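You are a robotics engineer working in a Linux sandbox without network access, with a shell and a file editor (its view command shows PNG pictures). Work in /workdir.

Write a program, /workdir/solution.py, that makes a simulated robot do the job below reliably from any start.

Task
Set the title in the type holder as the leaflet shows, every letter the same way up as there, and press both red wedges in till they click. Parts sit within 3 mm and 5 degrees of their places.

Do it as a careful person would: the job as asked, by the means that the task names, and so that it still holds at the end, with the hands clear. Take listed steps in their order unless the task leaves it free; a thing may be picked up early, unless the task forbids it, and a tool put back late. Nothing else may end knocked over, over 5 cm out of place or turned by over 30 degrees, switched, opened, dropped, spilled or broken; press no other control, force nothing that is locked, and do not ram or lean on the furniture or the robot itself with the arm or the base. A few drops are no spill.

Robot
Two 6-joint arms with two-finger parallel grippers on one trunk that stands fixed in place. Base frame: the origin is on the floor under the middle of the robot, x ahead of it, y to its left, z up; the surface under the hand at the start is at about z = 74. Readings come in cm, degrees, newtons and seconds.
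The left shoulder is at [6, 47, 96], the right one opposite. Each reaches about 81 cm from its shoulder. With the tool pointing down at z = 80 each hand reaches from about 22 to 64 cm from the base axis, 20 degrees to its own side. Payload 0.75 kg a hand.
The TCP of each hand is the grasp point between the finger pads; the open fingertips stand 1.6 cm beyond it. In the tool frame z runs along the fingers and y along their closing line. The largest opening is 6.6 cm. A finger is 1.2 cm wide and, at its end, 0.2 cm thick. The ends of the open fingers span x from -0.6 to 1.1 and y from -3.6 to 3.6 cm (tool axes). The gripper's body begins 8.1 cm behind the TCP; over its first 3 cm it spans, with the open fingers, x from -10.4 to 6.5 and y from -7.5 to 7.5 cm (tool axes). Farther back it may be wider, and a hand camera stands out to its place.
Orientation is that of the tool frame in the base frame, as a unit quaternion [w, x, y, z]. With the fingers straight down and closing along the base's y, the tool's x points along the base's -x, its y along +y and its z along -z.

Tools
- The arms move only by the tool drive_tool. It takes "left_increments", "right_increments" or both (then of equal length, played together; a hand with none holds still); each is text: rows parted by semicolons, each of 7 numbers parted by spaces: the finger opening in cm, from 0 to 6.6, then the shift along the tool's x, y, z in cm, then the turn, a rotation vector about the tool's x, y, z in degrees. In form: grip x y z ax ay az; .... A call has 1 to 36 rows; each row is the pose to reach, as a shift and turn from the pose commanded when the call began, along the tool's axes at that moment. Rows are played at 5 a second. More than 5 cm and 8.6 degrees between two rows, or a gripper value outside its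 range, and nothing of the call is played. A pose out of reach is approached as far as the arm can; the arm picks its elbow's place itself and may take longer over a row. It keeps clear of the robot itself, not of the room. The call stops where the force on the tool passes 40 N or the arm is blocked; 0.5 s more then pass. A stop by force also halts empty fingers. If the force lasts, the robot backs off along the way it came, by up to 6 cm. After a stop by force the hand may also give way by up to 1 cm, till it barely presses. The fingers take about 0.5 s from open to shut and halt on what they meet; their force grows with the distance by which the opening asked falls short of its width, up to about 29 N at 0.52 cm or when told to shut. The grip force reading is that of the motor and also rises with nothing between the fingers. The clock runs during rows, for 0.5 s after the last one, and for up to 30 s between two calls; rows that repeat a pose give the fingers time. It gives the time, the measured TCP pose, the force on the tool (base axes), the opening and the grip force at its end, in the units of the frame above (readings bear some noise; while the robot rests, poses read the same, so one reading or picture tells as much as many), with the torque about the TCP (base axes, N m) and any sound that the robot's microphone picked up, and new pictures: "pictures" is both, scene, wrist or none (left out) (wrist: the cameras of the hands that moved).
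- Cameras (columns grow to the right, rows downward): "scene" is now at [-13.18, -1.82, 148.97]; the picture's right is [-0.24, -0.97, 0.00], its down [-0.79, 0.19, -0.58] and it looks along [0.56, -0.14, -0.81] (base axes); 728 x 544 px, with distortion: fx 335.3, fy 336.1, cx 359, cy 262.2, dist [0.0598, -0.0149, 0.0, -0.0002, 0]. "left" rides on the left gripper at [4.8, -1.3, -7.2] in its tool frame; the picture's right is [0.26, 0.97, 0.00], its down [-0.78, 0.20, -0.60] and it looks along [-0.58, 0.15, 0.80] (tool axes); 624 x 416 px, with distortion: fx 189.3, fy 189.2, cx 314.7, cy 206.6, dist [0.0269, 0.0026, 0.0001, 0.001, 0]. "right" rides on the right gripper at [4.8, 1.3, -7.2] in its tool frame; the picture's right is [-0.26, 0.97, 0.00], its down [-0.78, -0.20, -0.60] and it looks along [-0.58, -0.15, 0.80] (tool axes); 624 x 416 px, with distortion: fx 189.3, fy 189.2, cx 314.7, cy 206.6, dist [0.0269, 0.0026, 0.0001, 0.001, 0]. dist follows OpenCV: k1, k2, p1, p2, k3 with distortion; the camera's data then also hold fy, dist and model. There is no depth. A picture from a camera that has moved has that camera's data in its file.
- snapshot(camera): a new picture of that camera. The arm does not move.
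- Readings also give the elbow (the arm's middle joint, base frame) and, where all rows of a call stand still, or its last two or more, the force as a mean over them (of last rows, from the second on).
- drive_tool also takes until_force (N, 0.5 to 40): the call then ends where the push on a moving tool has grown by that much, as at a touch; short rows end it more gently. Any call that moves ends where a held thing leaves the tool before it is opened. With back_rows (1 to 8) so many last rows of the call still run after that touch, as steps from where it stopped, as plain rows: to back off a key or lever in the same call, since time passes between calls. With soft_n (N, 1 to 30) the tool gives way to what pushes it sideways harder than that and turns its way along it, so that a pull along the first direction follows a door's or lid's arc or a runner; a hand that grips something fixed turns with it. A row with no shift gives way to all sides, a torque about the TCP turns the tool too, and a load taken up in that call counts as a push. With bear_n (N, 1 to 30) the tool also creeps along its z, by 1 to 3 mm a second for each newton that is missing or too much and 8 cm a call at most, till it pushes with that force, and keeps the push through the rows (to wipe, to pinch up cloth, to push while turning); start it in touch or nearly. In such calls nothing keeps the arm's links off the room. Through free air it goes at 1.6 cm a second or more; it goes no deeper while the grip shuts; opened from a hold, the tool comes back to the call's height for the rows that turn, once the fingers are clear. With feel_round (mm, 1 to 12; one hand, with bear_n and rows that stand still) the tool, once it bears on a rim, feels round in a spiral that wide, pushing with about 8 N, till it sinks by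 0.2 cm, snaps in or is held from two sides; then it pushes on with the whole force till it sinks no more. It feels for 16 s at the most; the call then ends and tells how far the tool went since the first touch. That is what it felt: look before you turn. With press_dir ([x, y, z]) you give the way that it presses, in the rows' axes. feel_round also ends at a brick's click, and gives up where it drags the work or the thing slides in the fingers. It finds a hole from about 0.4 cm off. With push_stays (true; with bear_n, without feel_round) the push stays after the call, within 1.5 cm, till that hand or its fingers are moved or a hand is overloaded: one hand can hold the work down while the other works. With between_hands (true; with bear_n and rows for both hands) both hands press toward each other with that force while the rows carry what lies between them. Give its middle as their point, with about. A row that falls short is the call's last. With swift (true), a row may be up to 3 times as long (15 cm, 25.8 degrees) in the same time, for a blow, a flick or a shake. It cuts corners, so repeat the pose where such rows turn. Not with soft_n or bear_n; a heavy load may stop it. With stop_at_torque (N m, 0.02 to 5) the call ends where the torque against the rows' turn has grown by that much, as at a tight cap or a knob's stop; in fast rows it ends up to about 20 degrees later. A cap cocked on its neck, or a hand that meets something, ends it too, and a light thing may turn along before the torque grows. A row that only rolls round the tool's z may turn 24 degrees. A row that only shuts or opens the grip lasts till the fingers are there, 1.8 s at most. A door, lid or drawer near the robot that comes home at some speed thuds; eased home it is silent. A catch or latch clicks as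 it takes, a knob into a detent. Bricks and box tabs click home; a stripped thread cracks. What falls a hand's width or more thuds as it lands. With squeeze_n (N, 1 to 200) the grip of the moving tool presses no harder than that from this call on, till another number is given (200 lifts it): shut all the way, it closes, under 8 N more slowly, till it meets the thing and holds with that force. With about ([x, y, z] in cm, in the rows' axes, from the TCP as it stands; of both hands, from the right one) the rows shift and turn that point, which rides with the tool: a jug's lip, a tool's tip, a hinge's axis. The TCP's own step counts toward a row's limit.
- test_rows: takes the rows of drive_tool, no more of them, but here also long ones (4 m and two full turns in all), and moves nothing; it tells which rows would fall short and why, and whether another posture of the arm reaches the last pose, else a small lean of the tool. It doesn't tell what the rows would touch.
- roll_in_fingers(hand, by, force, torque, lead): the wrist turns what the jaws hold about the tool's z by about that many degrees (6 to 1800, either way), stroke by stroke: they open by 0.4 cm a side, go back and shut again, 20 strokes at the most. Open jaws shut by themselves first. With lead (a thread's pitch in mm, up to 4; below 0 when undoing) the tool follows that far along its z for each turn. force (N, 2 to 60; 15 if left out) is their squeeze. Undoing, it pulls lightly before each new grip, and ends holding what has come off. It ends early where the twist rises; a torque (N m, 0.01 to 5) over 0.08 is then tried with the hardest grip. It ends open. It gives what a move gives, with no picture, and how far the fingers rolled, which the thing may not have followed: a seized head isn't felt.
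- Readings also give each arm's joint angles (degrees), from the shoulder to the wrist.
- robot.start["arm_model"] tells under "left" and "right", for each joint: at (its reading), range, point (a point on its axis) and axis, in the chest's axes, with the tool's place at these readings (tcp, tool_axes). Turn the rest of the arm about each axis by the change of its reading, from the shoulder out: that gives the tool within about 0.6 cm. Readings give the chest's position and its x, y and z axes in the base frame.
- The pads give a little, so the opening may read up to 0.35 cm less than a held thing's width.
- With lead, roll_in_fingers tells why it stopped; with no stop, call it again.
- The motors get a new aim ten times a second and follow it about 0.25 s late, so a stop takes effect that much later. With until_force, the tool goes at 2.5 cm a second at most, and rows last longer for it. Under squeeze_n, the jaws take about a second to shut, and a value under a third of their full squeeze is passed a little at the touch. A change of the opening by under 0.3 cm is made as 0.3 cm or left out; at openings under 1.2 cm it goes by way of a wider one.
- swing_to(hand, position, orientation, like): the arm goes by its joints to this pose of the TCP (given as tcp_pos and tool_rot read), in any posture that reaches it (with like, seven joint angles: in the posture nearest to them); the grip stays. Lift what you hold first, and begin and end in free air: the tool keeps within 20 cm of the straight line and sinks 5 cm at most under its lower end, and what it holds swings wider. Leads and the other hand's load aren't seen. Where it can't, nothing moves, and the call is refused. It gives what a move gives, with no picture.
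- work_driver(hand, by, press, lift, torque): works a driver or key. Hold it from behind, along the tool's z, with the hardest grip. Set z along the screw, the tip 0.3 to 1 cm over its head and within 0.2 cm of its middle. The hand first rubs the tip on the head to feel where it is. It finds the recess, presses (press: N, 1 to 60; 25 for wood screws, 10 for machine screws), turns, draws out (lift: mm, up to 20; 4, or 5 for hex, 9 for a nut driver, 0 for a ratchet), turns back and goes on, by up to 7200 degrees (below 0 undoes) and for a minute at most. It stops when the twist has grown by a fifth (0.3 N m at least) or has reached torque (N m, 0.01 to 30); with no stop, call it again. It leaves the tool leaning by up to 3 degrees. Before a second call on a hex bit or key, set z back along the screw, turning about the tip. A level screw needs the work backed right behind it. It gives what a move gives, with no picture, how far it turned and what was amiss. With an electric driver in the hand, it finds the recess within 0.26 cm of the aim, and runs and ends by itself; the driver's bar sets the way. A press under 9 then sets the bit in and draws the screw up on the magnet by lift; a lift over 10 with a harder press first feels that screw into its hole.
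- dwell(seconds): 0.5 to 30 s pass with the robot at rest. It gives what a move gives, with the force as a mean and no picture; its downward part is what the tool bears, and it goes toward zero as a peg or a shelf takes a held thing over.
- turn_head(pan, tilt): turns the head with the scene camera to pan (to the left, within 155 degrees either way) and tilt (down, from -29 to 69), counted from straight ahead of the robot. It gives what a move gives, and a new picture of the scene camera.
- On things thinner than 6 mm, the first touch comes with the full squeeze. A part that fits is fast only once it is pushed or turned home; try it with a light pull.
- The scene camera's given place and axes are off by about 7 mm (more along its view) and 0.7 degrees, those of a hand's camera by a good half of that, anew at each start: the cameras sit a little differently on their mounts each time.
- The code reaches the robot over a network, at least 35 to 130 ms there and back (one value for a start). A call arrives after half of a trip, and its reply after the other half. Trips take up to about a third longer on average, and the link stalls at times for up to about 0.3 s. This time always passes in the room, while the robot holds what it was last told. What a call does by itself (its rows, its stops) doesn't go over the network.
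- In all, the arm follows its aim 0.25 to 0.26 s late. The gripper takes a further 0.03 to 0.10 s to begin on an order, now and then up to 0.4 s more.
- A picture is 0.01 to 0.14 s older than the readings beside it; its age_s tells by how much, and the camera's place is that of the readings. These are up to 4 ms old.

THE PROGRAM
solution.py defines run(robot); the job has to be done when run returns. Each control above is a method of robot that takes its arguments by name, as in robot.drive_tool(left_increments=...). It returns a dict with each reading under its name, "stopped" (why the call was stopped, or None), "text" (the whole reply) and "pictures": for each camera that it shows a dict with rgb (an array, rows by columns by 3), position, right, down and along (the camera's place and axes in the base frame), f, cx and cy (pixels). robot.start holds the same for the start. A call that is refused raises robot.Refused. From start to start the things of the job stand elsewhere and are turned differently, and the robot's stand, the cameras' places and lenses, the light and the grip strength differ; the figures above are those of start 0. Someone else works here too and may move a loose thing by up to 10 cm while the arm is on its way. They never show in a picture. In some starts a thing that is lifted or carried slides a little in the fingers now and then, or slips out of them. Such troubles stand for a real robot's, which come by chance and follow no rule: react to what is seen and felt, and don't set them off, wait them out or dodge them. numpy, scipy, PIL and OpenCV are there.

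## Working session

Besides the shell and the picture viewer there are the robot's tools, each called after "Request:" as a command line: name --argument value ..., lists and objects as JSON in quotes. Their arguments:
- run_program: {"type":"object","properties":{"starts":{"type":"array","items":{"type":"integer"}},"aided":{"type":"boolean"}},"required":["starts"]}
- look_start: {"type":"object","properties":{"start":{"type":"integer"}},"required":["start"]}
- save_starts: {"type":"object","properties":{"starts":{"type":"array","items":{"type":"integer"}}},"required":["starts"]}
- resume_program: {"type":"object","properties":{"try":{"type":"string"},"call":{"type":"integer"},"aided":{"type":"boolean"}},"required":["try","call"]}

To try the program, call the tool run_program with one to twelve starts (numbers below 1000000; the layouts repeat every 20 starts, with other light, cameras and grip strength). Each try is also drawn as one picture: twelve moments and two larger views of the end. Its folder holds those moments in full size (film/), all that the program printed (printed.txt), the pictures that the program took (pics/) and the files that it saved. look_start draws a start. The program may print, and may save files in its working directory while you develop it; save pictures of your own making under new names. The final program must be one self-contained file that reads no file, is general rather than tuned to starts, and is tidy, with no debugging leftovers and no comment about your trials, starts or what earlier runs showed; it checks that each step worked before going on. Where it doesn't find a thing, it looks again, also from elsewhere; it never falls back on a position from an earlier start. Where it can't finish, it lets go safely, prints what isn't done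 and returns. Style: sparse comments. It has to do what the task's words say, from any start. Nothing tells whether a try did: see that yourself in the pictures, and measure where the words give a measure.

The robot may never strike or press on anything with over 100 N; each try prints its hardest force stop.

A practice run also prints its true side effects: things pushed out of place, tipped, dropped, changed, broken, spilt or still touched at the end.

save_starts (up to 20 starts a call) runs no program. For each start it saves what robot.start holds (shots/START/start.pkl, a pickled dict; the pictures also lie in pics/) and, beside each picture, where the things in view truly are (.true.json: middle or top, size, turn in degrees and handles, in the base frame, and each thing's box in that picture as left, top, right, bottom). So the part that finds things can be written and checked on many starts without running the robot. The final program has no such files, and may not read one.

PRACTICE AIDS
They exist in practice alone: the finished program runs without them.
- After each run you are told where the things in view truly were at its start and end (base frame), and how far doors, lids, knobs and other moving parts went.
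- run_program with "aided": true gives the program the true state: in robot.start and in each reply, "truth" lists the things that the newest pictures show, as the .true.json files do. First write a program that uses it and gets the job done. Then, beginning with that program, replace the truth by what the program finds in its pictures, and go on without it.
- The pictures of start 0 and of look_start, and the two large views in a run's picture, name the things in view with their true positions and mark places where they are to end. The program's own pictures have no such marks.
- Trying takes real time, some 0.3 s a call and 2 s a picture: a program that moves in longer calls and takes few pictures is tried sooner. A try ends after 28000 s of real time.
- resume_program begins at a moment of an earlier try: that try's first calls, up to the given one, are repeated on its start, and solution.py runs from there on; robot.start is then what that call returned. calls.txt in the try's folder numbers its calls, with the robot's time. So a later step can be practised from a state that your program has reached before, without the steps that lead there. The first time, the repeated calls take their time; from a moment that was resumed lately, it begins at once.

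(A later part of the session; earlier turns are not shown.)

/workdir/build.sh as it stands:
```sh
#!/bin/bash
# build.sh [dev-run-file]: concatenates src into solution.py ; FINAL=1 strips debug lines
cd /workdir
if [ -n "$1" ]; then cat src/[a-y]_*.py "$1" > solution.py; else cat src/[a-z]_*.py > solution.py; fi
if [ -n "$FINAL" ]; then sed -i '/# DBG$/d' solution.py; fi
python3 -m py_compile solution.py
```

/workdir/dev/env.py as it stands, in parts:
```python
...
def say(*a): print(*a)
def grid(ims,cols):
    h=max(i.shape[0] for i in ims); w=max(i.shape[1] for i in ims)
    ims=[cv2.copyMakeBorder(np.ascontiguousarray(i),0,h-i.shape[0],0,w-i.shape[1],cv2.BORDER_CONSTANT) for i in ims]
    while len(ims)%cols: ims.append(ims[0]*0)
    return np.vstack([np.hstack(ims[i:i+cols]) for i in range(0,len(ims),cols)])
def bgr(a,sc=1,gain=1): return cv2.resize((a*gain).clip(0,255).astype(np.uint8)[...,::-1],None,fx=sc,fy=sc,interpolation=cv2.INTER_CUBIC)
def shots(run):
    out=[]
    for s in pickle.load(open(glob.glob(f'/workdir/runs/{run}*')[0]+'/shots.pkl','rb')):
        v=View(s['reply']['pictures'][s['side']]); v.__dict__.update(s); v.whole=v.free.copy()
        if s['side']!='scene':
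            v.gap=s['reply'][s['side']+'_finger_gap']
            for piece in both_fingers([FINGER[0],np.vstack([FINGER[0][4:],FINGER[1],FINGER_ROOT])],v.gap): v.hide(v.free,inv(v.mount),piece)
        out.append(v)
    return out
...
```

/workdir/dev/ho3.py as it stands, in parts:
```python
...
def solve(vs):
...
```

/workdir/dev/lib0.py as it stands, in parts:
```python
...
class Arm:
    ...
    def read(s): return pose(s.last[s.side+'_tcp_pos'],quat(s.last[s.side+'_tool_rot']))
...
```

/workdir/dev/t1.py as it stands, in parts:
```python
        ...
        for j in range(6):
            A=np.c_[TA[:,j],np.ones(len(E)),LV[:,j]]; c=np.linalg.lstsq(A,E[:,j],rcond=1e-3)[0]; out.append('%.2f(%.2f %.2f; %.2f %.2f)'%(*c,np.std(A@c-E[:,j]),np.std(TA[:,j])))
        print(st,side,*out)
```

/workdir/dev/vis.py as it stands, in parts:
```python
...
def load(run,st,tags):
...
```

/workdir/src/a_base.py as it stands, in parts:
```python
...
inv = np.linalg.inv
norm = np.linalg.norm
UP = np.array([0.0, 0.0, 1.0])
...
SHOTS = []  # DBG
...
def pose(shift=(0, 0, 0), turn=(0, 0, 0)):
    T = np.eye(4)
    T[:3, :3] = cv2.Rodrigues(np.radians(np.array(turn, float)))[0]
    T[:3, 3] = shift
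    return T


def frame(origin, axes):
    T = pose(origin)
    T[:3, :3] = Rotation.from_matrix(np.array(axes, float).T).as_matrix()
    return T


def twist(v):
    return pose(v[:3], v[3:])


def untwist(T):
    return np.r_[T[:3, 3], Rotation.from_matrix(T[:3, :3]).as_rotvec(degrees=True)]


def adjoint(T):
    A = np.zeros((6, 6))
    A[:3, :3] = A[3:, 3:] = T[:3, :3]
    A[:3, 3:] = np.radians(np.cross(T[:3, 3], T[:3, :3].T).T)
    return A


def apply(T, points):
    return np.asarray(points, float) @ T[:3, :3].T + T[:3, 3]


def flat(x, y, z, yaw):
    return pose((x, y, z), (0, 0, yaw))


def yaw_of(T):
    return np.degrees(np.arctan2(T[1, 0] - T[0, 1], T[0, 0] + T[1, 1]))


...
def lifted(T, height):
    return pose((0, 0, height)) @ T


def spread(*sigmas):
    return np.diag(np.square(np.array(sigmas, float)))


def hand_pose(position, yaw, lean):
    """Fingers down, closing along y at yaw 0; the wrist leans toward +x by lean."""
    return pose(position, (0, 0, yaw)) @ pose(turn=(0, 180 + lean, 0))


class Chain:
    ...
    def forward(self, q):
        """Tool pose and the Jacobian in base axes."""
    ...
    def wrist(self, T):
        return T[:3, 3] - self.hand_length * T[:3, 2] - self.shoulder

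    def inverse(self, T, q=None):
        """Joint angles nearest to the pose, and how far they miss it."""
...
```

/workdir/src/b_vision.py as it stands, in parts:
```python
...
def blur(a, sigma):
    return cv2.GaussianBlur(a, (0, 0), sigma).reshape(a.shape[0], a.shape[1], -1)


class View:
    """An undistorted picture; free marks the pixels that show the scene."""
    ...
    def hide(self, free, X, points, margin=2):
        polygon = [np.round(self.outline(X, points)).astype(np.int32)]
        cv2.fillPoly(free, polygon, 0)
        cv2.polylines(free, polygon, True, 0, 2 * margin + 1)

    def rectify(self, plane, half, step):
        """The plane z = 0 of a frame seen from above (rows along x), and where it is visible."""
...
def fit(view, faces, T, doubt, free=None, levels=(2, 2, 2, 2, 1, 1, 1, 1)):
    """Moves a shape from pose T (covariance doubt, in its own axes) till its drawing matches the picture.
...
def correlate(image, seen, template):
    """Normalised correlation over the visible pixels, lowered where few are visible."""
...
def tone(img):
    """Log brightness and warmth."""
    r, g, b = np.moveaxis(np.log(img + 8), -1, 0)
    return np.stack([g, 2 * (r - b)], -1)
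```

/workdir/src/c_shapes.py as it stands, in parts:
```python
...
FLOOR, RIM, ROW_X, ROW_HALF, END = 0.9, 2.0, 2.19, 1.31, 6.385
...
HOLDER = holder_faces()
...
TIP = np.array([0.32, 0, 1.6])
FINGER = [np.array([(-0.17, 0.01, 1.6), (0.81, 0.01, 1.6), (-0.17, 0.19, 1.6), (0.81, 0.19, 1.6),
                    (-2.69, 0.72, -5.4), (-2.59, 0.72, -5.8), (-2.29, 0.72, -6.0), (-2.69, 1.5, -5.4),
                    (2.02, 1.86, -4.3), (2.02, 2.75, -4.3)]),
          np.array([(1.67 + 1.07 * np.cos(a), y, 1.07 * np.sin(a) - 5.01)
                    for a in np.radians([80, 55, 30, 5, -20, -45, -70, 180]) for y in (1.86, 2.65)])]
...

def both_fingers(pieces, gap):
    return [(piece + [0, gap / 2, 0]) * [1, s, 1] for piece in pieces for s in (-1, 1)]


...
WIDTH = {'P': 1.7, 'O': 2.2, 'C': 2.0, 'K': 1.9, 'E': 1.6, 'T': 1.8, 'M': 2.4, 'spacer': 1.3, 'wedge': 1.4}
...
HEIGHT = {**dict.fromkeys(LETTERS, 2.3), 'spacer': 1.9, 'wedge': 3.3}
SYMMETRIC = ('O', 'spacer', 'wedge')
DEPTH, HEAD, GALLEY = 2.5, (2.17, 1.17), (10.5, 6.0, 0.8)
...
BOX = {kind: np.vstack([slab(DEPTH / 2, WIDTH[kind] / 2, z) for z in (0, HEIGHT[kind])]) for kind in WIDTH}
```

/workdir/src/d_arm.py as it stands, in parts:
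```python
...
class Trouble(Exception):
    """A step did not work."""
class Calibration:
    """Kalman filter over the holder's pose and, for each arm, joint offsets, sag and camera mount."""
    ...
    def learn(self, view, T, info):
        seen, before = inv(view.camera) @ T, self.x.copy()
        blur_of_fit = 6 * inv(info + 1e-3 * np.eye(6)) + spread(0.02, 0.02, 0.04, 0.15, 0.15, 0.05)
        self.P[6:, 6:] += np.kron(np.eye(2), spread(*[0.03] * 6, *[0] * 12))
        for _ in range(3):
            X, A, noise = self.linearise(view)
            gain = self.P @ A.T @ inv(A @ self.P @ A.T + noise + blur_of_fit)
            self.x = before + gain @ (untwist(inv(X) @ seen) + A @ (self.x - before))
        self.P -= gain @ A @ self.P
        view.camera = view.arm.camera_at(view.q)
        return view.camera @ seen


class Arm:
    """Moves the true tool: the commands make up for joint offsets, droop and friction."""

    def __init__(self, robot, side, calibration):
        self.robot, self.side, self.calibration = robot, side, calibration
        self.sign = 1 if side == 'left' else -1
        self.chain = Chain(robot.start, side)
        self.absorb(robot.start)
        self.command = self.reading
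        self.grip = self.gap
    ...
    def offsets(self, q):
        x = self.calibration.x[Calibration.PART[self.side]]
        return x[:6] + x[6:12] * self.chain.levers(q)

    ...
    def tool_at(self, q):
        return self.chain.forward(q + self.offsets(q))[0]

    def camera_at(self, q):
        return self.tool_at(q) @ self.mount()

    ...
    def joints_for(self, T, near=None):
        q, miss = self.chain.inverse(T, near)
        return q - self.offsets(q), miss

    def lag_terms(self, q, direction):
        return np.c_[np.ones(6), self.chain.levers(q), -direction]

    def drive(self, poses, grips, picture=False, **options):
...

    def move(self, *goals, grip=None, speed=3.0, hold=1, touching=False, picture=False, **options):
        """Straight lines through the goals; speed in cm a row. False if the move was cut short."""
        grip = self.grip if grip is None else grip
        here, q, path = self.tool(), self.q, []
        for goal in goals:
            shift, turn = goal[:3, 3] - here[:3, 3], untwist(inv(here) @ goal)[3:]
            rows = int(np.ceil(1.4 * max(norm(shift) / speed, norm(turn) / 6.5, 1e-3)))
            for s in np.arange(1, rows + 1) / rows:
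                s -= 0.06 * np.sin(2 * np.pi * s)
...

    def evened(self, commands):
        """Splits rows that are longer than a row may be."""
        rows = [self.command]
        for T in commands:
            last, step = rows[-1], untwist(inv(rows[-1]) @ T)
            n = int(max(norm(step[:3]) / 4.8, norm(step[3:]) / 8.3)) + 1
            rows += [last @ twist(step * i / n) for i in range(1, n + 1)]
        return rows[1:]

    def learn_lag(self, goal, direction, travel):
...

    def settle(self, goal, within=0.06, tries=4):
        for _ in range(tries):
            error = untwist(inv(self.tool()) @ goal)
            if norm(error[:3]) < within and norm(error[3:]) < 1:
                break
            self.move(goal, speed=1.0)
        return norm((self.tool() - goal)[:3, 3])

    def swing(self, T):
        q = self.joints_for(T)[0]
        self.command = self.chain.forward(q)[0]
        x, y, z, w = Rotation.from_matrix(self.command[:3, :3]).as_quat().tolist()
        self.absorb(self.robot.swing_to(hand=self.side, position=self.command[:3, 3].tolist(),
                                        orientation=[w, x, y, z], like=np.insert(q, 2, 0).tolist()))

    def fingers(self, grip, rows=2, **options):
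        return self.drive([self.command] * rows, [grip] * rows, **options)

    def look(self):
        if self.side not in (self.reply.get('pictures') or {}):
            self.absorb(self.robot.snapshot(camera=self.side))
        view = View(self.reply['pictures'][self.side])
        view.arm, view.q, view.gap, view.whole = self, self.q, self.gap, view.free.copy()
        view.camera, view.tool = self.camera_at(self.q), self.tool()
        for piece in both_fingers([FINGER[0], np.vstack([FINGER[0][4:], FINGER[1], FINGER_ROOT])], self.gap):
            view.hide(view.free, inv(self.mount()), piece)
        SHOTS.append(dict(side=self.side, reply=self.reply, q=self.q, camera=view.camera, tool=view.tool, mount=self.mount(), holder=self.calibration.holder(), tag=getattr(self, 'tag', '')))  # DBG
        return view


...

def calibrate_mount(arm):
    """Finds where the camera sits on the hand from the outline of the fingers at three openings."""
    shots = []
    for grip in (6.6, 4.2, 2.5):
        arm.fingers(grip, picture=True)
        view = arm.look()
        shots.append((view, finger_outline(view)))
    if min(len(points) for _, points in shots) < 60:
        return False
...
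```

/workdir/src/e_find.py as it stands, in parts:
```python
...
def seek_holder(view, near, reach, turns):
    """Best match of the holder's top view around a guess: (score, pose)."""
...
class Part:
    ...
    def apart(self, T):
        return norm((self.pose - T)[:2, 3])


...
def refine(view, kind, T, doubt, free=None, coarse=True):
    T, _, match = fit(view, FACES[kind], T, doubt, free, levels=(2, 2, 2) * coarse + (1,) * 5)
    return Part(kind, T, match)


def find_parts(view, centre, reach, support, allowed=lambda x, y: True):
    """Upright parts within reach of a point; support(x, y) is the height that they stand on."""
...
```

```bash
cd /workdir && python3 - <<'E'
s=open('src/d_arm.py').read()
def rep(a,b,n=1):
    global s
    assert s.count(a)>=1,a
    s=s.replace(a,b)
rep('''        seen, before = inv(view.camera) @ T, self.x.copy()''','''        seen, before = inv(view.camera) @ T, self.x.copy()''')
rep('''        view.camera = view.arm.camera_at(view.q)
        return view.camera @ seen
''','''        view.camera, view.tool = view.arm.camera_at(view.q), view.arm.tool_at(view.q)
        return view.camera @ seen
''')
rep('''    """Moves the true tool: the commands make up for joint offsets, droop and friction."""''','''    """Moves the true tool in the holder's frame: the commands make up for joint offsets, droop and friction."""''')
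rep('''        return self.chain.forward(q + self.offsets(q))[0]
''','''        return inv(self.calibration.holder()) @ self.chain.forward(q + self.offsets(q))[0]
''')
rep('''        q, miss = self.chain.inverse(T, near)
        return q - self.offsets(q), miss
''','''        q, miss = self.chain.inverse(self.calibration.holder() @ T, near)
        return q - self.offsets(q), miss

    def strain(self, T):
        """How awkward a pose is for this arm; infinite out of reach."""
        if not 24 < norm(self.chain.wrist(self.calibration.holder() @ T)) < 60.3:
            return np.inf
        q, miss = self.joints_for(T)
        room = np.minimum(q - self.chain.limits[:, 0], self.chain.limits[:, 1] - q)
        if miss > 0.05 or q[2] < 28 or room.min() < 4 or room[5] < 12 or q[4] < 12 or abs(q[3]) > 100:
            return np.inf
        return max(0, 42 - q[2]) / 10 + max(0, 30 - q[4]) / 10 + max(0, 35 - room[5]) / 30
''')
a=s.index("    def move(self"); b=s.index("    def evened(")
s=s[:a]+'''    def line(self, *goals, speed=3.0):
        """Joint path along straight lines through the goals; speed in cm a row."""
        here, path = self.tool(), [self.q]
        for goal in goals:
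            shift, turn = goal[:3, 3] - here[:3, 3], untwist(inv(here) @ goal)[3:]
            for s in ease(max(norm(shift) / speed, norm(turn) / 6.5)):
                path.append(self.joints_for(pose(s * shift) @ here @ pose(turn=s * turn), path[-1])[0])
            here = goal
        return path[1:]

    def sweep(self, q, goal, speed=3.0):
        """Joint path that turns the joints evenly and changes the tool's height evenly."""
        start, end, path = self.tool_at(q), self.joints_for(goal)[0], []
        for s in ease(max(norm((goal - start)[:3, 3]) / speed, np.abs(end - q).max() / 7)):
            between = q + s * (end - q)
            T = self.tool_at(between)
            T[2, 3] = start[2, 3] + s * (goal[2, 3] - start[2, 3])
            path.append(self.joints_for(T, between)[0])
        return path

    def follow(self, path, grip=None, hold=1, touching=False, picture=False, **options):
        """Plays a joint path. False if it was cut short."""
        grip, before, goal = self.grip if grip is None else grip, self.q, path[-1]
        directions = np.clip(np.diff([self.q] + path, axis=0) / 0.03, -1, 1)
        directions = [directions[0], *directions, *[directions[-1]] * hold]
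        commands = self.evened([self.aim(q, d) for q, d in zip([self.q] + path + [goal] * hold, directions)])
        whole = True
        while commands and whole:
            count = 36 if len(commands) <= 36 else 30
            batch, commands = commands[:count], commands[count:]
            whole = self.drive(batch, [grip] * len(batch), picture and not commands, **options)
        if whole and not touching:
            self.learn_lag(goal, directions[-1], norm(goal - before))
        G = self.tool_at(goal); say('   mv', self.side[0], 't%.0f' % self.reply['time_s'], G[:3, 3], 'err', (self.tool() - G)[:3, 3], '%.1f' % norm(untwist(inv(self.tool()) @ G)[3:]), 'F', self.reply[self.side + '_ft_force'], 'g', self.gap)  # DBG
        return whole

    def move(self, *goals, speed=3.0, **options):
        return self.follow(self.line(*goals, speed=speed), **options)

    def aim(self, q, direction):
        """The command that brings the joints to q when they arrive in this direction."""
        command = q - (self.lag_terms(q, direction) * self.lag).sum(1)
        command[2] = max(command[2], 19)
        return self.chain.forward(command)[0]

'''+s[b:]
a=s.index("    def settle(self"); b=s.index("    def swing(")
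s=s[:a]+'''    def creep(self, shift, **options):
        """Carries a descent on by a small shift. The wrist makes the sideways part: it has little friction."""
        here, length = self.tool(), self.chain.hand_length
        down, x, y = np.linalg.solve(np.c_[UP, here[:3, :2]], shift)
        turn = np.degrees(np.clip([-y, x, 0], -0.5, 0.5) / (length + 2))
        goal = lifted(self.command, min(down, 0)) @ pose((0, 0, -length), turn) @ pose((0, 0, length))
        step, rows = untwist(inv(self.command) @ goal), int(norm(shift) / 0.35) + 1
        whole = self.drive([self.command @ twist(step * min(1, i / rows)) for i in range(1, rows + 2)],
                           [self.grip] * (rows + 1), **options)
        say('   creep', shift, 'err', (self.tool() - here)[:3, 3] - shift, 'F', self.reply[self.side + '_ft_force'])  # DBG
        return whole

    def relax(self, grip, **options):
        """Takes the push out of the joints, then sets the fingers."""
        rows = self.evened([self.aim(self.q, np.zeros(6))] * 2)
        return self.drive(rows + rows[-1:] * 2, [self.grip] * len(rows) + [grip] * 2, **options)

'''+s[b:]
rep('''        SHOTS.append(dict(''','''        view.tag = getattr(self, 'tag', ''); SHOTS.append(dict(''')
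open('src/d_arm.py','w').write(s)
s=open('src/a_base.py').read()
rep('''def hand_pose(''','''def ease(rows):
    """Fractions of a move with a soft start and end, none longer than 1 / rows."""
    s = np.linspace(0, 1, int(np.ceil(1.4 * rows + 1e-3)) + 1)[1:]
    return s - 0.06 * np.sin(2 * np.pi * s)


def hand_pose(''')
open('src/a_base.py','w').write(s)
E
cat > src/f_table.py <<'E'
class Table:
    """What the head camera shows round the holder: the galleys, and how high the hand has to stay."""
    STEP, HALF = 0.5, np.array([36, 56])

    def __init__(self, view):
        self.galleys = self.seek_galleys(view)
        img, seen = view.rectify(np.eye(4), self.HALF, self.STEP)
        self.x, self.y = x, y = np.meshgrid(*(np.arange(-h, h + 0.1, self.STEP) for h in self.HALF), indexing='ij')
        shades = blur(tone(img), 0.7)
        edges = np.hypot(cv2.Sobel(shades, -1, 1, 0), cv2.Sobel(shades, -1, 0, 1)).max(2) / 8 > 0.07
        self.off_holder = np.minimum(np.maximum(np.abs(x) - 4.8, np.abs(y) - 9), np.hypot(x - x.clip(0, 11), y) - 1)
        self.off_galleys = np.min([self.outside(g, x, y) for g in self.galleys] + [x * 0 + 99], 0)
        near_parts = np.min([self.outside(g, x - dx, y) for g in self.galleys for dx in (0, 2.5)] + [x * 0 + 99], 0)
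        foreign = (edges | (seen == 0)) & (self.off_holder > 2.8) & (near_parts > 2)
        self.off_foreign = ndimage.distance_transform_edt(~foreign) * self.STEP
        backdrop = np.where(foreign & (x > 13), x, 99).min(0)
        self.floor = np.max([np.where(np.minimum(self.off_galleys, self.off_holder) < 2, 4.9, 3),
                             8.7 * (self.off_foreign < 2), 4 * (x + 1 - ndimage.minimum_filter1d(backdrop, 7))], 0)

    @staticmethod
    def outside(galley, x, y):
        u, v = np.tensordot(galley[:2, :2].T, [x - galley[0, 3], y - galley[1, 3]], 1)
        return np.maximum(np.abs(u) - GALLEY[0], np.abs(v) - GALLEY[1])

    def seek_galleys(self, view):
        template = np.zeros((51, 33, 2), np.float32)
        template[4:-4, 4:-4] = -1, 0.5
        found, plane = [], pose((0, 0, GALLEY[2]))
        for turn in range(-90, 90, 4):
            img, seen = view.rectify(plane @ flat(0, 0, 0, turn), (48, 48), self.STEP)
            score = correlate(tone(img), seen, blur(template, 0.7))
            for i, j in np.argwhere((score > 0.6) & (score == ndimage.maximum_filter(score, 15))):
                shift = (np.array([i, j]) + [25, 16]) * self.STEP - 48
                found.append((score[i, j], flat(0, 0, 0, turn) @ pose((*shift, 0))))
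        galleys = []
        for _, T in sorted(found, key=lambda f: -f[0]):
            if 12 < norm(T[:2, 3]) < 40 and all(norm((T - g)[:2, 3]) > 11 for g in galleys):
                galleys.append(T)
                say('galley', '%.2f' % _, T[:2, 3], '%.0f' % yaw_of(T))  # DBG
        return galleys[:2]

    def at(self, layer, x, y):
        return ndimage.map_coordinates(layer, (np.array([x, y]).reshape(2, -1) + self.HALF[:, None]) / self.STEP,
                                       order=0, mode='nearest')

    def support(self, x, y):
        if abs(x) < 4.8 and abs(y) < 9:
            return FLOOR
        return GALLEY[2] if self.at(self.off_galleys, x, y)[0] < 0 else 0.0

    def headroom(self, tool):
        x, y, z = apply(tool, HAND).T
        return (z - self.at(self.floor, x, y)).min()


E
python3 - <<'E'
s=open('/workdir/src/c_shapes.py').read()
s=s.replace('''

def both_fingers''','''
# Outermost points of the gripper's body and of the housing on its back.
HAND = np.array([(x, y, z) for x in (-3, 3) for y in (-7.5, 0, 7.5) for z in (-8.1, -12)]
                + [(x, y, z) for x, z in ((-10.4, -9.6), (-9, -13), (-6.5, -8.6), (6.5, -8.1)) for y in (-2.2, 2.2)])


def both_fingers''')
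open('/workdir/src/c_shapes.py','w').write(s)
E
cat > src/g_job.py <<'E'
# ---------------------------------------------------------------- the job

# As on the leaflet: each row from right to left, the row by the handle first.
ROWS = ((ROW_X, ('P', 'O', 'C', 'K', 'E', 'T', 'wedge')),
        (-ROW_X, ('spacer', 'M', 'E', 'M', 'O', 'spacer', 'wedge')))
TABLE_Z, CARRY = 74.0, 5.4


class Slot:
    def __init__(self, kind, x, y, before):
        self.kind, self.before, self.part, self.locked = kind, before, None, False
        self.pose = pose((x, y, FLOOR))

    def entry(self):
        """Where the part goes down into the row: a little clear of its neighbour."""
        right = -END if self.before is None else self.before.part.pose[1, 3] + WIDTH[self.before.kind] / 2
        y = min(right + WIDTH[self.kind] / 2 + 0.45, (right + END) / 2)
        return pose((self.pose[0, 3], y, FLOOR))


class Grasp:
    """The tool's pose in a part's frame. At yaw 90 or -90 the fingers close across the row."""

    def __init__(self, arm, kind, yaw, lean):
        self.arm, self.kind, self.yaw, self.lean = arm, kind, yaw, lean
        self.across = yaw % 180 == 90
        self.height = {'wedge': 1.95, 'spacer': 1.2}.get(kind, 1.3)
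        self.span = (HEAD if kind == 'wedge' else (DEPTH, WIDTH[kind]))[0 if self.across else 1]
        self.opening = self.span + 1.3
        self.tool = (flat(0, 0, self.height, yaw) @ hand_pose((-0.004 * lean, 0, 0), 0, lean) @ pose(-TIP))

    def __repr__(self): return '<%s %s yaw %d lean %d>' % (self.arm.side, self.kind, self.yaw, self.lean)  # DBG


def level(T):
    return flat(*T[:3, 3], yaw_of(T))


class Job:
    def __init__(self, robot):
        self.robot, self.calibration = robot, Calibration()
        self.arms = [Arm(robot, side, self.calibration) for side in ('right', 'left')]
        self.slots, self.loose, self.active, self.held = [], [], None, None
        for x, kinds in ROWS:
            for i, kind in enumerate(kinds):
                y = -END + sum(WIDTH[k] for k in kinds[:i]) + WIDTH[kind] / 2
                self.slots.append(Slot(kind, x, y, self.slots[-1] if i else None))

    # ------------------------------------------------------------ getting ready

    def prepare(self):
        for arm in self.arms:
            arm.move(hand_pose((32, 24 * arm.sign, 99), 0, 0), touching=True)
            arm.swing(hand_pose((32, 24 * arm.sign, 99), 0, 0))
            for where, yaw, lean in (((44, 22, 100), 0, -75), ((44, 28, 102), 15, -85), ((38, 10, 92), 0, 10)):
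                arm.move(hand_pose(np.multiply(where, (1, arm.sign, 1)), yaw * arm.sign, lean))
                if calibrate_mount(arm):
                    break
            arm.move(hand_pose((31, 45 * arm.sign, 99), 20 * arm.sign, 0), grip=6.6)
        self.find_holder()
        for arm in self.arms:
            self.calibrate(arm)
            self.survey(arm)

    def find_holder(self):
        for pan, tilt in ((0, 50), (20, 55), (-20, 55), (0, 40)):
            view = View(self.robot.turn_head(pan=pan, tilt=tilt)['pictures']['scene'])
            guess = seek_holder(view, flat(45, 0, TABLE_Z, 0), 28, range(-180, 180, 10))[1]
            score, guess = seek_holder(view, guess, 2, range(-6, 7, 2))
            T, _, match = fit(view, HOLDER, guess, spread(0.5, 0.5, 0.1, 0.5, 0.5, 2), levels=(1,) * 6)
            say('holder', '%.2f %.2f' % (score, match), T[:3, 3], '%.1f' % yaw_of(T))  # DBG
            if score > 0.6 and match > 0.5:
                self.calibration.origin = flat(*T[:2, 3], TABLE_Z, yaw_of(T))
                view.camera = inv(self.calibration.origin) @ view.camera
                self.table = Table(view)
                SHOTS.append(dict(side='scene', reply={'pictures': {'scene': self.robot.snapshot(camera='scene')['pictures']['scene']}}, camera=view.camera, tag='scene')); cv2.imwrite('floor.png', np.hstack([view.rectify(np.eye(4), Table.HALF, .5)[0][::-1, ::-1, ::-1], np.dstack([self.table.floor[::-1, ::-1] * 15] * 3)]))  # DBG
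                return
        raise Trouble('the type holder is not in sight')

    def calibrate(self, arm):
        """Learns the arm's errors from looks at the holder."""
        good, s = 0, arm.sign
        arm.tag = 'calibrate'  # DBG
        for x, y, z, yaw, lean in ((-3, 9, 14, 90, 30), (-4, 5, 10, 60, 30), (-3, 6, 9, 115, 30), (-7, 7, 9, 90, 10),
                                   (-5, 11, 16, 75, 25), (-2, 6, 11, 90, 33), (-6, 4, 12, 100, 20)):
            view = self.look_from(arm, hand_pose((x, s * y, z), s * yaw, lean), grip=6.6)
            if good == 0:
                score, T = seek_holder(view, np.eye(4), 3.5, range(-8, 9, 2))
                T, info, match = fit(view, HOLDER, T, spread(0.4, 0.4, 0.7, 3, 3, 2), levels=(2,) * 7 + (1,) * 4)
                say('first look', '%.2f %.2f' % (score, match), untwist(T))  # DBG
                if score > 0.6 and match > 0.5:
                    self.calibration.learn(view, T, info)
                    good = 1
            else:
                good += self.locate_holder(view) is not None
            if good == 4:
                return
        if good < 2:
            raise Trouble('the %s hand cannot make out the holder' % arm.side)

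    def locate_holder(self, view, held=None):
        """Updates the calibration; returns where this view shows the holder, or None."""
        free, doubt = view.free.copy(), self.calibration.doubt(view)
        for part in self.loose + [slot.part for slot in self.slots if slot.part] + [held] * (held is not None):
            view.hide(free, inv(view.camera) @ part.pose, BOX[part.kind], 3)
        T, info, match = fit(view, HOLDER, np.eye(4), doubt, free)
        jump = untwist(T)
        say('  holder', jump, '%.2f' % match, '%.1f' % (jump @ inv(doubt) @ jump))  # DBG
        if match < 0.5 or jump @ inv(doubt) @ jump > 40:
            return None
        return self.calibration.learn(view, T, info)

    def survey(self, arm, spots=None):
        if spots is None:
            spots = [(g @ pose((along, 0, 0)))[:2, 3] for g in self.table.galleys for along in (-5, 5)
                     if g[1, 3] * arm.sign > 0]
        arm.tag = 'survey'  # DBG
        for x, y in spots:
            views = [hand_pose((x - back, y + 3 * arm.sign, 11), yaw * arm.sign, lean)
                     for back in (0, 3, 6, 10) for yaw, lean in ((90, 25), (120, 25), (60, 10))]
            T = next((T for T in views if arm.strain(T) < 2 and self.table.headroom(T) > 1), None)
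            if T is not None:
                self.note_parts(self.look_from(arm, T, grip=6.6), 13)

    def note_parts(self, view, reach, centre=None):
        """Brings the list of loose parts up to date with what the view shows."""
        centre = view.camera[:3, 3] if centre is None else centre
        table = self.table

        def allowed(x, y):
            return table.at(table.off_holder, x, y)[0] > 0 and (
                table.at(table.off_foreign, x, y)[0] > 1 or table.at(table.off_galleys, x, y)[0] < 0)

        found = find_parts(view, centre, reach, table.support, allowed)
        for part in found:
            part.slant = part.apart(view.camera) / view.camera[2, 3]
            part.score -= 0.3 * part.slant
            old = [p for p in self.loose if p.apart(part.pose) < 1.5]
            if not old or part.score > old[0].score - 0.05:
                self.loose = [p for p in self.loose if p not in old] + [part]
        say('  seen', found)  # DBG
        return found

    # ------------------------------------------------------------ moving about

    def rest(self, arm):
        return hand_pose((-15, 30 * arm.sign, 17), 70 * arm.sign, 15)

    def travel(self, arm, goal, rise=0.0, **options):
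        """Goes to a pose by a way that keeps above the things on the table; the other arm makes room first."""
        if self.active not in (None, arm):
            other, self.active = self.active, None
            self.travel(other, self.rest(other), hold=0)
        self.active = arm
        start, best = arm.tool(), None
        start = lifted(start, max(rise, 8.3 - start[2, 3], 0))
        first = arm.line(start, speed=2) if norm(start - arm.tool()) > 0.3 else []
        q = first[-1] if first else arm.q
        for back, up in ((0, 0), (0, 3), (6, 2), (12, 4)):
            path = arm.sweep(q, goal)
            if back or up:
                via = pose((-back, 0, up)) @ arm.tool_at(path[len(path) // 2])
                path = arm.sweep(q, via)
                path += arm.sweep(path[-1], goal)
            room = min(self.table.headroom(arm.tool_at(p)) for p in path)
            if best is None or room > best[0] + 0.3:
                best = room, path
            if room > 0.5:
                break
        if not arm.follow(first + best[1], **options):
            raise Trouble('the %s arm was stopped on its way' % arm.side)

    def look_from(self, arm, T, grip=None):
        self.travel(arm, T, grip=grip, hold=2, picture=True)
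        return arm.look()

    # ------------------------------------------------------------ planning

    def grasps(self, kind):
        return [Grasp(arm, kind, yaw, lean) for arm in self.arms for yaw in (-90, 90, 0, 180)
                for lean in (33, 27, 20, 12, 3, -8, -18)]

    def cost(self, grasp, T, others=()):
        """How hard it is to hold a part at pose T with this grasp; infinite if it cannot be done."""
        tool = T @ grasp.tool
        if self.table.headroom(tool) < 0:
            return np.inf
        blade = np.vstack([FINGER[0][:4] * (1 - s) + FINGER[0][[4, 8, 7, 9]] * s for s in (0, 0.15, 0.3)])
        points = apply(tool, np.vstack(both_fingers([blade], grasp.opening)))
        for part in others:
            local = apply(inv(part.pose), points)
            if np.all((local > BOX[part.kind].min(0) - 0.2) & (local < BOX[part.kind].max(0) + 0.2), 1).any():
                return np.inf
        strain = grasp.arm.strain(tool)
        return strain if np.isinf(strain) else max(strain, grasp.arm.strain(lifted(tool, 4)))

    def setting_costs(self, slot):
        """The grasps with which a part can be set into the slot, and which way round it then stands."""
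        options = []
        for grasp in self.grasps(slot.kind):
            for turn in (0, 180) if slot.kind in SYMMETRIC else (0,):
                if grasp.across and grasp.lean > 10:
                    cost = max(self.cost(grasp, T @ flat(0, 0, 0, turn)) for T in (slot.entry(), slot.pose))
                    options.append((cost + abs(grasp.lean - 28) / 15, grasp, turn))
        return [option for option in options if option[0] < np.inf]

    def free_spots(self, skip=None):
        table = self.table
        room = np.min([table.off_holder, table.off_galleys, table.off_foreign]
                      + [np.hypot(table.x - p.pose[0, 3], table.y - p.pose[1, 3]) - 2
                         for p in self.loose if p is not skip], 0)
        spots = []
        for x, y in ((-11, 0), (-12, 5), (-12, -5)):
            merit = np.minimum(room, 5) - 0.3 * np.hypot(table.x - x, table.y - y)
            spots.append([layer.flat[merit.argmax()] for layer in (table.x, table.y)])
        return spots

    def plan(self, slot):
        """The cheapest next leg: (part, grasp, where to put it down or None, turn in the slot)."""
        settings, legs = self.setting_costs(slot), []
        parts = [p for p in self.loose if p.kind == slot.kind]
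        others = {part: [p for p in self.loose if p is not part] for part in parts}
        for part in parts:
            legs += [(cost + self.cost(grasp, level(part.pose), others[part]) + part.apart(slot.pose) / 50,
                      part, grasp, None, turn) for cost, grasp, turn in settings]
        if min([leg[0] for leg in legs] + [np.inf]) > 5:
            for part in parts:
                stops = [flat(x, y, 0, yaw) for x, y in self.free_spots(part) for yaw in range(-180, 180, 30)]
                onward = [min([cost + self.cost(grasp, T) for cost, grasp, _ in settings] + [np.inf]) for T in stops]
                for grasp in self.grasps(slot.kind):
                    cost = self.cost(grasp, level(part.pose), others[part])
                    cost += 3 + abs(grasp.lean - 25) / 25 + (not grasp.across) + part.apart(slot.pose) / 50
                    legs += [(cost + rest + self.cost(grasp, T) + abs(untwist(inv(T) @ part.pose)[5]) / 200,
                              part, grasp, T, 0) for T, rest in zip(stops, onward) if cost + rest < np.inf]
        best = min(legs, key=lambda leg: leg[0], default=[np.inf])
        if best[0] == np.inf:
            raise Trouble('no %s is in reach' % slot.kind)
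        say('PLAN', '%.1f' % best[0], best[1], best[2], None if best[3] is None else (best[3][:2, 3], round(yaw_of(best[3]))), best[4])  # DBG
        return best[1:]

    # ------------------------------------------------------------ handling

    def pick(self, part, grasp):
        """Takes the part up. False if it is not where it was."""
        arm, lift = grasp.arm, HEIGHT[part.kind] - grasp.height + 2.2
        arm.tag = 'pick ' + part.kind  # DBG
        self.travel(arm, lifted(level(part.pose) @ grasp.tool, max(lift, 5)), grip=grasp.opening, hold=0)
        for attempt in range(3):
            arm.move(lifted(level(part.pose) @ grasp.tool, lift), speed=1.5, hold=2, picture=True)
            view = arm.look()
            self.loose.remove(part)
            seen = [p for p in self.note_parts(view, 3, part.pose[:3, 3]) if p.kind == part.kind]
            seen = min(seen, key=lambda p: p.apart(part.pose), default=None)
            if seen is None:
                return False
            if part.kind in SYMMETRIC and (inv(part.pose) @ seen.pose)[0, 0] < 0:
                seen.pose = seen.pose @ flat(0, 0, 0, 180)
            change, part = untwist(inv(part.pose) @ seen.pose), seen
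            if norm(change[:2]) > 2 or abs(change[5]) > 15:
                return False
            if norm(change[:2]) < 0.7 and abs(change[5]) < 5:
                break
        goal = level(part.pose) @ grasp.tool
        arm.move(lifted(goal, lift - 1.7), speed=1)
        arm.creep((lifted(goal, 0.3) - arm.tool())[:3, 3])
        arm.creep((goal - arm.tool())[:3, 3])
        in_hand = inv(arm.tool()) @ part.pose
        arm.fingers(0, rows=3)
        say('  gripped', arm.gap, arm.reply[arm.side + '_grip_force'], (arm.tool() - goal)[:3, 3])  # DBG
        if not -0.45 < arm.gap - grasp.span < 0.15:
            arm.relax(grasp.opening)
            raise Trouble('the fingers did not close on the %s as they should' % part.kind)
        self.loose.remove(part)
        in_hand = inv(grasp.tool) @ pose((inv(grasp.tool)[:3, :3].T @ ((in_hand - inv(grasp.tool))[:3, 3] * [1, 0, 1])))
        self.held = Part(part.kind, in_hand)
        arm.move(lifted(arm.tool(), CARRY - part.pose[2, 3]), speed=1.2, hold=2, picture=True, touching=True)
        self.check_hold(arm.look(), grasp)
        return True

    def check_hold(self, view, grasp):
        """Measures how the part sits in the fingers."""
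        if view.gap < grasp.span - 0.6:
            self.held = None
            raise Trouble('the %s slipped out' % grasp.kind)
        pivot = adjoint(flat(0, 0, grasp.height, 0 if grasp.across else 90))
        doubt = pivot @ spread(0.06, 0.3, 0.15, 3, 0.7, 1) @ pivot.T
        part = refine(view, grasp.kind, view.tool @ self.held.pose, doubt)
        say('  held', untwist(inv(self.held.pose) @ inv(view.tool) @ part.pose), 'vs nominal', untwist(grasp.tool @ inv(view.tool) @ part.pose), '%.2f' % part.score)  # DBG
        if part.score > 0.5:
            self.held.pose = inv(view.tool) @ part.pose
        return part

    def hand_for(self, T, grasp):
        """The tool's pose that brings the held part to T."""
        nominal = T @ grasp.tool
        return pose((T - nominal @ self.held.pose)[:3, 3]) @ nominal

    def short_of(self, T, arm):
        return (T - arm.tool() @ self.held.pose)[:3, 3]

    def let_go(self, grasp, opening):
        arm = grasp.arm
        part = Part(grasp.kind, level(arm.tool() @ self.held.pose))
        arm.relax(opening)
        self.held = None
        arm.move(lifted(arm.tool(), HEIGHT[grasp.kind] - grasp.height + 2.2), speed=1, hold=2, picture=True)
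        return part, arm.look()

    def put_down(self, grasp, T):
        arm = grasp.arm
        arm.tag = 'put ' + grasp.kind  # DBG
        self.travel(arm, self.hand_for(lifted(T, CARRY), grasp), hold=0)
        arm.move(self.hand_for(lifted(T, 1), grasp), speed=1.5, hold=2, picture=True)
        self.check_hold(arm.look(), grasp)
        for _ in range(4):
            before = arm.tool()[2, 3]
            step = min(0.9, max(0.4, -self.short_of(T, arm)[2]))
            arm.creep(-step * UP)
            if before - arm.tool()[2, 3] < step - 0.22 and self.short_of(T, arm)[2] > -0.35:
                break
        say('  down at', self.short_of(T, arm))  # DBG
        part, view = self.let_go(grasp, grasp.opening)
        self.note_parts(view, 3, part.pose[:3, 3])

    def insert(self, grasp, slot, turn):
        arm, spin = grasp.arm, flat(0, 0, 0, turn)
        arm.tag = 'insert ' + grasp.kind  # DBG
        entry = slot.entry() @ spin
        self.travel(arm, self.hand_for(lifted(entry, CARRY - FLOOR), grasp), hold=0)
        arm.move(self.hand_for(lifted(entry, 2.8), grasp), speed=1.2, hold=2, picture=True)
        view = arm.look()
        holder = self.locate_holder(view, self.check_hold(view, grasp))
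        if holder is not None:
            entry = pose(apply(holder, entry[:3, 3]) - entry[:3, 3]) @ entry
        rim = RIM - FLOOR
        arm.move(self.hand_for(lifted(entry, rim + 0.55), grasp), speed=0.7)
        for _ in range(4):
            short = self.short_of(lifted(entry, rim + 0.25), arm)
            if abs(short[0]) < 0.06 and abs(short[1]) < 0.15:
                break
            arm.creep(short)
        arm.creep(self.short_of(lifted(entry, 0.3), arm))
        for side in (0.15, -0.15, 0.3, -0.3, 0):
            short = self.short_of(lifted(entry, 0.3), arm)
            if short[2] > -0.35:
                break
            arm.creep(np.array([short[0] + side, 0, -0.1]))
        else:
            raise Trouble('the %s does not go into its row' % slot.kind)
        if slot.kind != 'wedge':
            slide = self.short_of(lifted(entry, 0.15), arm) * [0, 1, 1] + [0, -1.0, 0]
            arm.move(pose(slide) @ arm.tool(), speed=0.5, touching=True)
        say('  in at', -self.short_of(slot.pose, arm))  # DBG
        part, view = self.let_go(grasp, grasp.span + 0.7)
        part.pose[2, 3] = FLOOR
        slot.part = part
        holder = self.locate_holder(view)
        seen = refine(view, slot.kind, part.pose, spread(0.2, 0.3, 0.4, 2, 2, 2))
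        say('  SET', seen, untwist(inv(slot.pose @ spin) @ seen.pose))  # DBG
        if seen.score > 0.5:
            part.pose[1, 3] = seen.pose[1, 3]

    def fill(self, slot):
        for _ in range(6):
            part, grasp, stop, turn = self.plan(slot)
            if not self.pick(part, grasp):
                self.survey(grasp.arm)
            elif stop is not None:
                self.put_down(grasp, stop)
            else:
                return self.insert(grasp, slot, turn)
        raise Trouble('the %s could not be set' % slot.kind)


E
cat > dev/ex6.py <<'E'
def run(robot):
    job=Job(robot)
    try:
        job.prepare(); say('LOOSE',job.loose)
        for slot in job.slots[:7]:
            job.fill(slot); pickle.dump(SHOTS,open('shots.pkl','wb'))
    except Exception: say(traceback.format_exc()); print('crash')
    pickle.dump(SHOTS,open('shots.pkl','wb'))
E
./build.sh dev/ex6.py; cat > dev/t4.py <<'E'
exec(open('dev/env.py').read())
import json
def kind_of(t): return 'wedge' if 'wedge' in t['name'] else 'spacer' if 'spacer' in t['name'] else {v:k for k,v in WIDTH.items()}[t['size'][0]]
ims=[]
for st in map(int,sys.argv[1:]):
    class R: start=pickle.load(open(f'shots/{st}/start.pkl','rb'))
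    job=Job(R); v=View(R.start['pictures']['scene'])
    sc,T=seek_holder(v,flat(50,-4,74,0),5,range(-4,5,2)); T=fit(v,HOLDER,T,spread(.5,.5,.1,.5,.5,2),levels=(1,)*6)[0]
    v.camera=inv(flat(*T[:2,3],74,yaw_of(T)))@v.camera; job.calibration.origin=flat(50.5,-4,74,0); t0=time.time(); job.table=Table(v); print('table',time.time()-t0)
    ims.append(bgr(np.hstack([v.rectify(np.eye(4),Table.HALF,.5)[0][::-1,::-1],np.dstack([job.table.floor[::-1,::-1]*15]*3)]),1.6))
    if len(sys.argv)>2: continue
    for t in json.load(open(f'shots/{st}/pics/000_scene.true.json'))['things']:
        if any(w in t['name'] for w in('letter','spacer','wedge')): job.loose.append(Part(kind_of(t),inv(job.calibration.origin)@flat(*t['centre'][:2],74.8,t['yaw']+90)))
    job.table.floor=np.minimum(job.table.floor,np.where((job.table.y<-32)|(job.table.x>16),99,4.9))
    for slot in job.slots:
        while 1:
            t0=time.time(); part,grasp,stop,turn=job.plan(slot); print('   %.1fs'%(time.time()-t0))
            if stop is None: break
            part.pose=stop
        job.loose.remove(part); slot.part=Part(slot.kind,slot.pose)
cv2.imwrite('v/a.png',grid(ims,2))
E
OMP_NUM_THREADS=1 python3 dev/t4.py 0 | paste - - | cut -c1-150; OMP_NUM_THREADS=1 python3 dev/t4.py 2 11 14 17 | tr '\n' ';'
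```

```text
galley 0.80 [ -8.46 -18.25] 10	galley 0.73 [-1.57 19.44] -18
table 0.23381376266479492	PLAN 0.6 P(-15.4 -23.0 0.80 11 q0.00) <right P yaw -90 lean 27> None 0
   0.0s	PLAN 0.5 O(-10.2 -22.0 0.80 103 q0.00) <right O yaw -90 lean 27> None 0
   0.1s	PLAN 0.4 C(-6.0 -15.1 0.80 99 q0.00) <right C yaw -90 lean 27> None 0
   0.0s	PLAN 4.4 K(0.7 16.0 0.80 -20 q0.00) <left K yaw -90 lean 3> (array([-12.,   5.]), 0) 0
   0.3s	PLAN 0.4 K(-12.0 5.0 0.00 0 q0.00) <right K yaw -90 lean 27> None 0
   0.0s	PLAN 4.3 E(-9.7 18.7 0.80 -15 q0.00) <left E yaw -90 lean 27> (array([-11.,   0.]), -120) 0
   0.8s	PLAN 0.6 E(-11.0 0.0 0.00 -120 q0.00) <right E yaw -90 lean 33> None 0
   0.0s	
galley 0.79 [ -2.   -18.47] -30;galley 0.78 [ 4.07 23.05] -30;table 0.2225511074066162;galley 0.79 [  2.93 -19.92] -6;galley 0.64 [-4.9  21.54] 18;table 0.21673035621643066;galley 0.78 [  2.33 -17.35] 6;galley 0.71 [-2.69 20.83] 6;table 0.21402812004089355;galley 0.82 [ -7.04 -20.53] 10;galley 0.79 [-4.24 21.17] 6;table 0.22023868560791016;Traceback (most recent call last):
  File "/workdir/dev/t4.py", line 17, in <module>
    t0=time.time(); part,grasp,stop,turn=job.plan(slot); print('   %.1fs'%(time.time()-t0))
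                                         ~~~~~~~~^^^^^^
  File "/workdir/src/g_job.py", line 237, in plan
    raise Trouble('no %s is in reach' % slot.kind)
Trouble: no T is in reach
```

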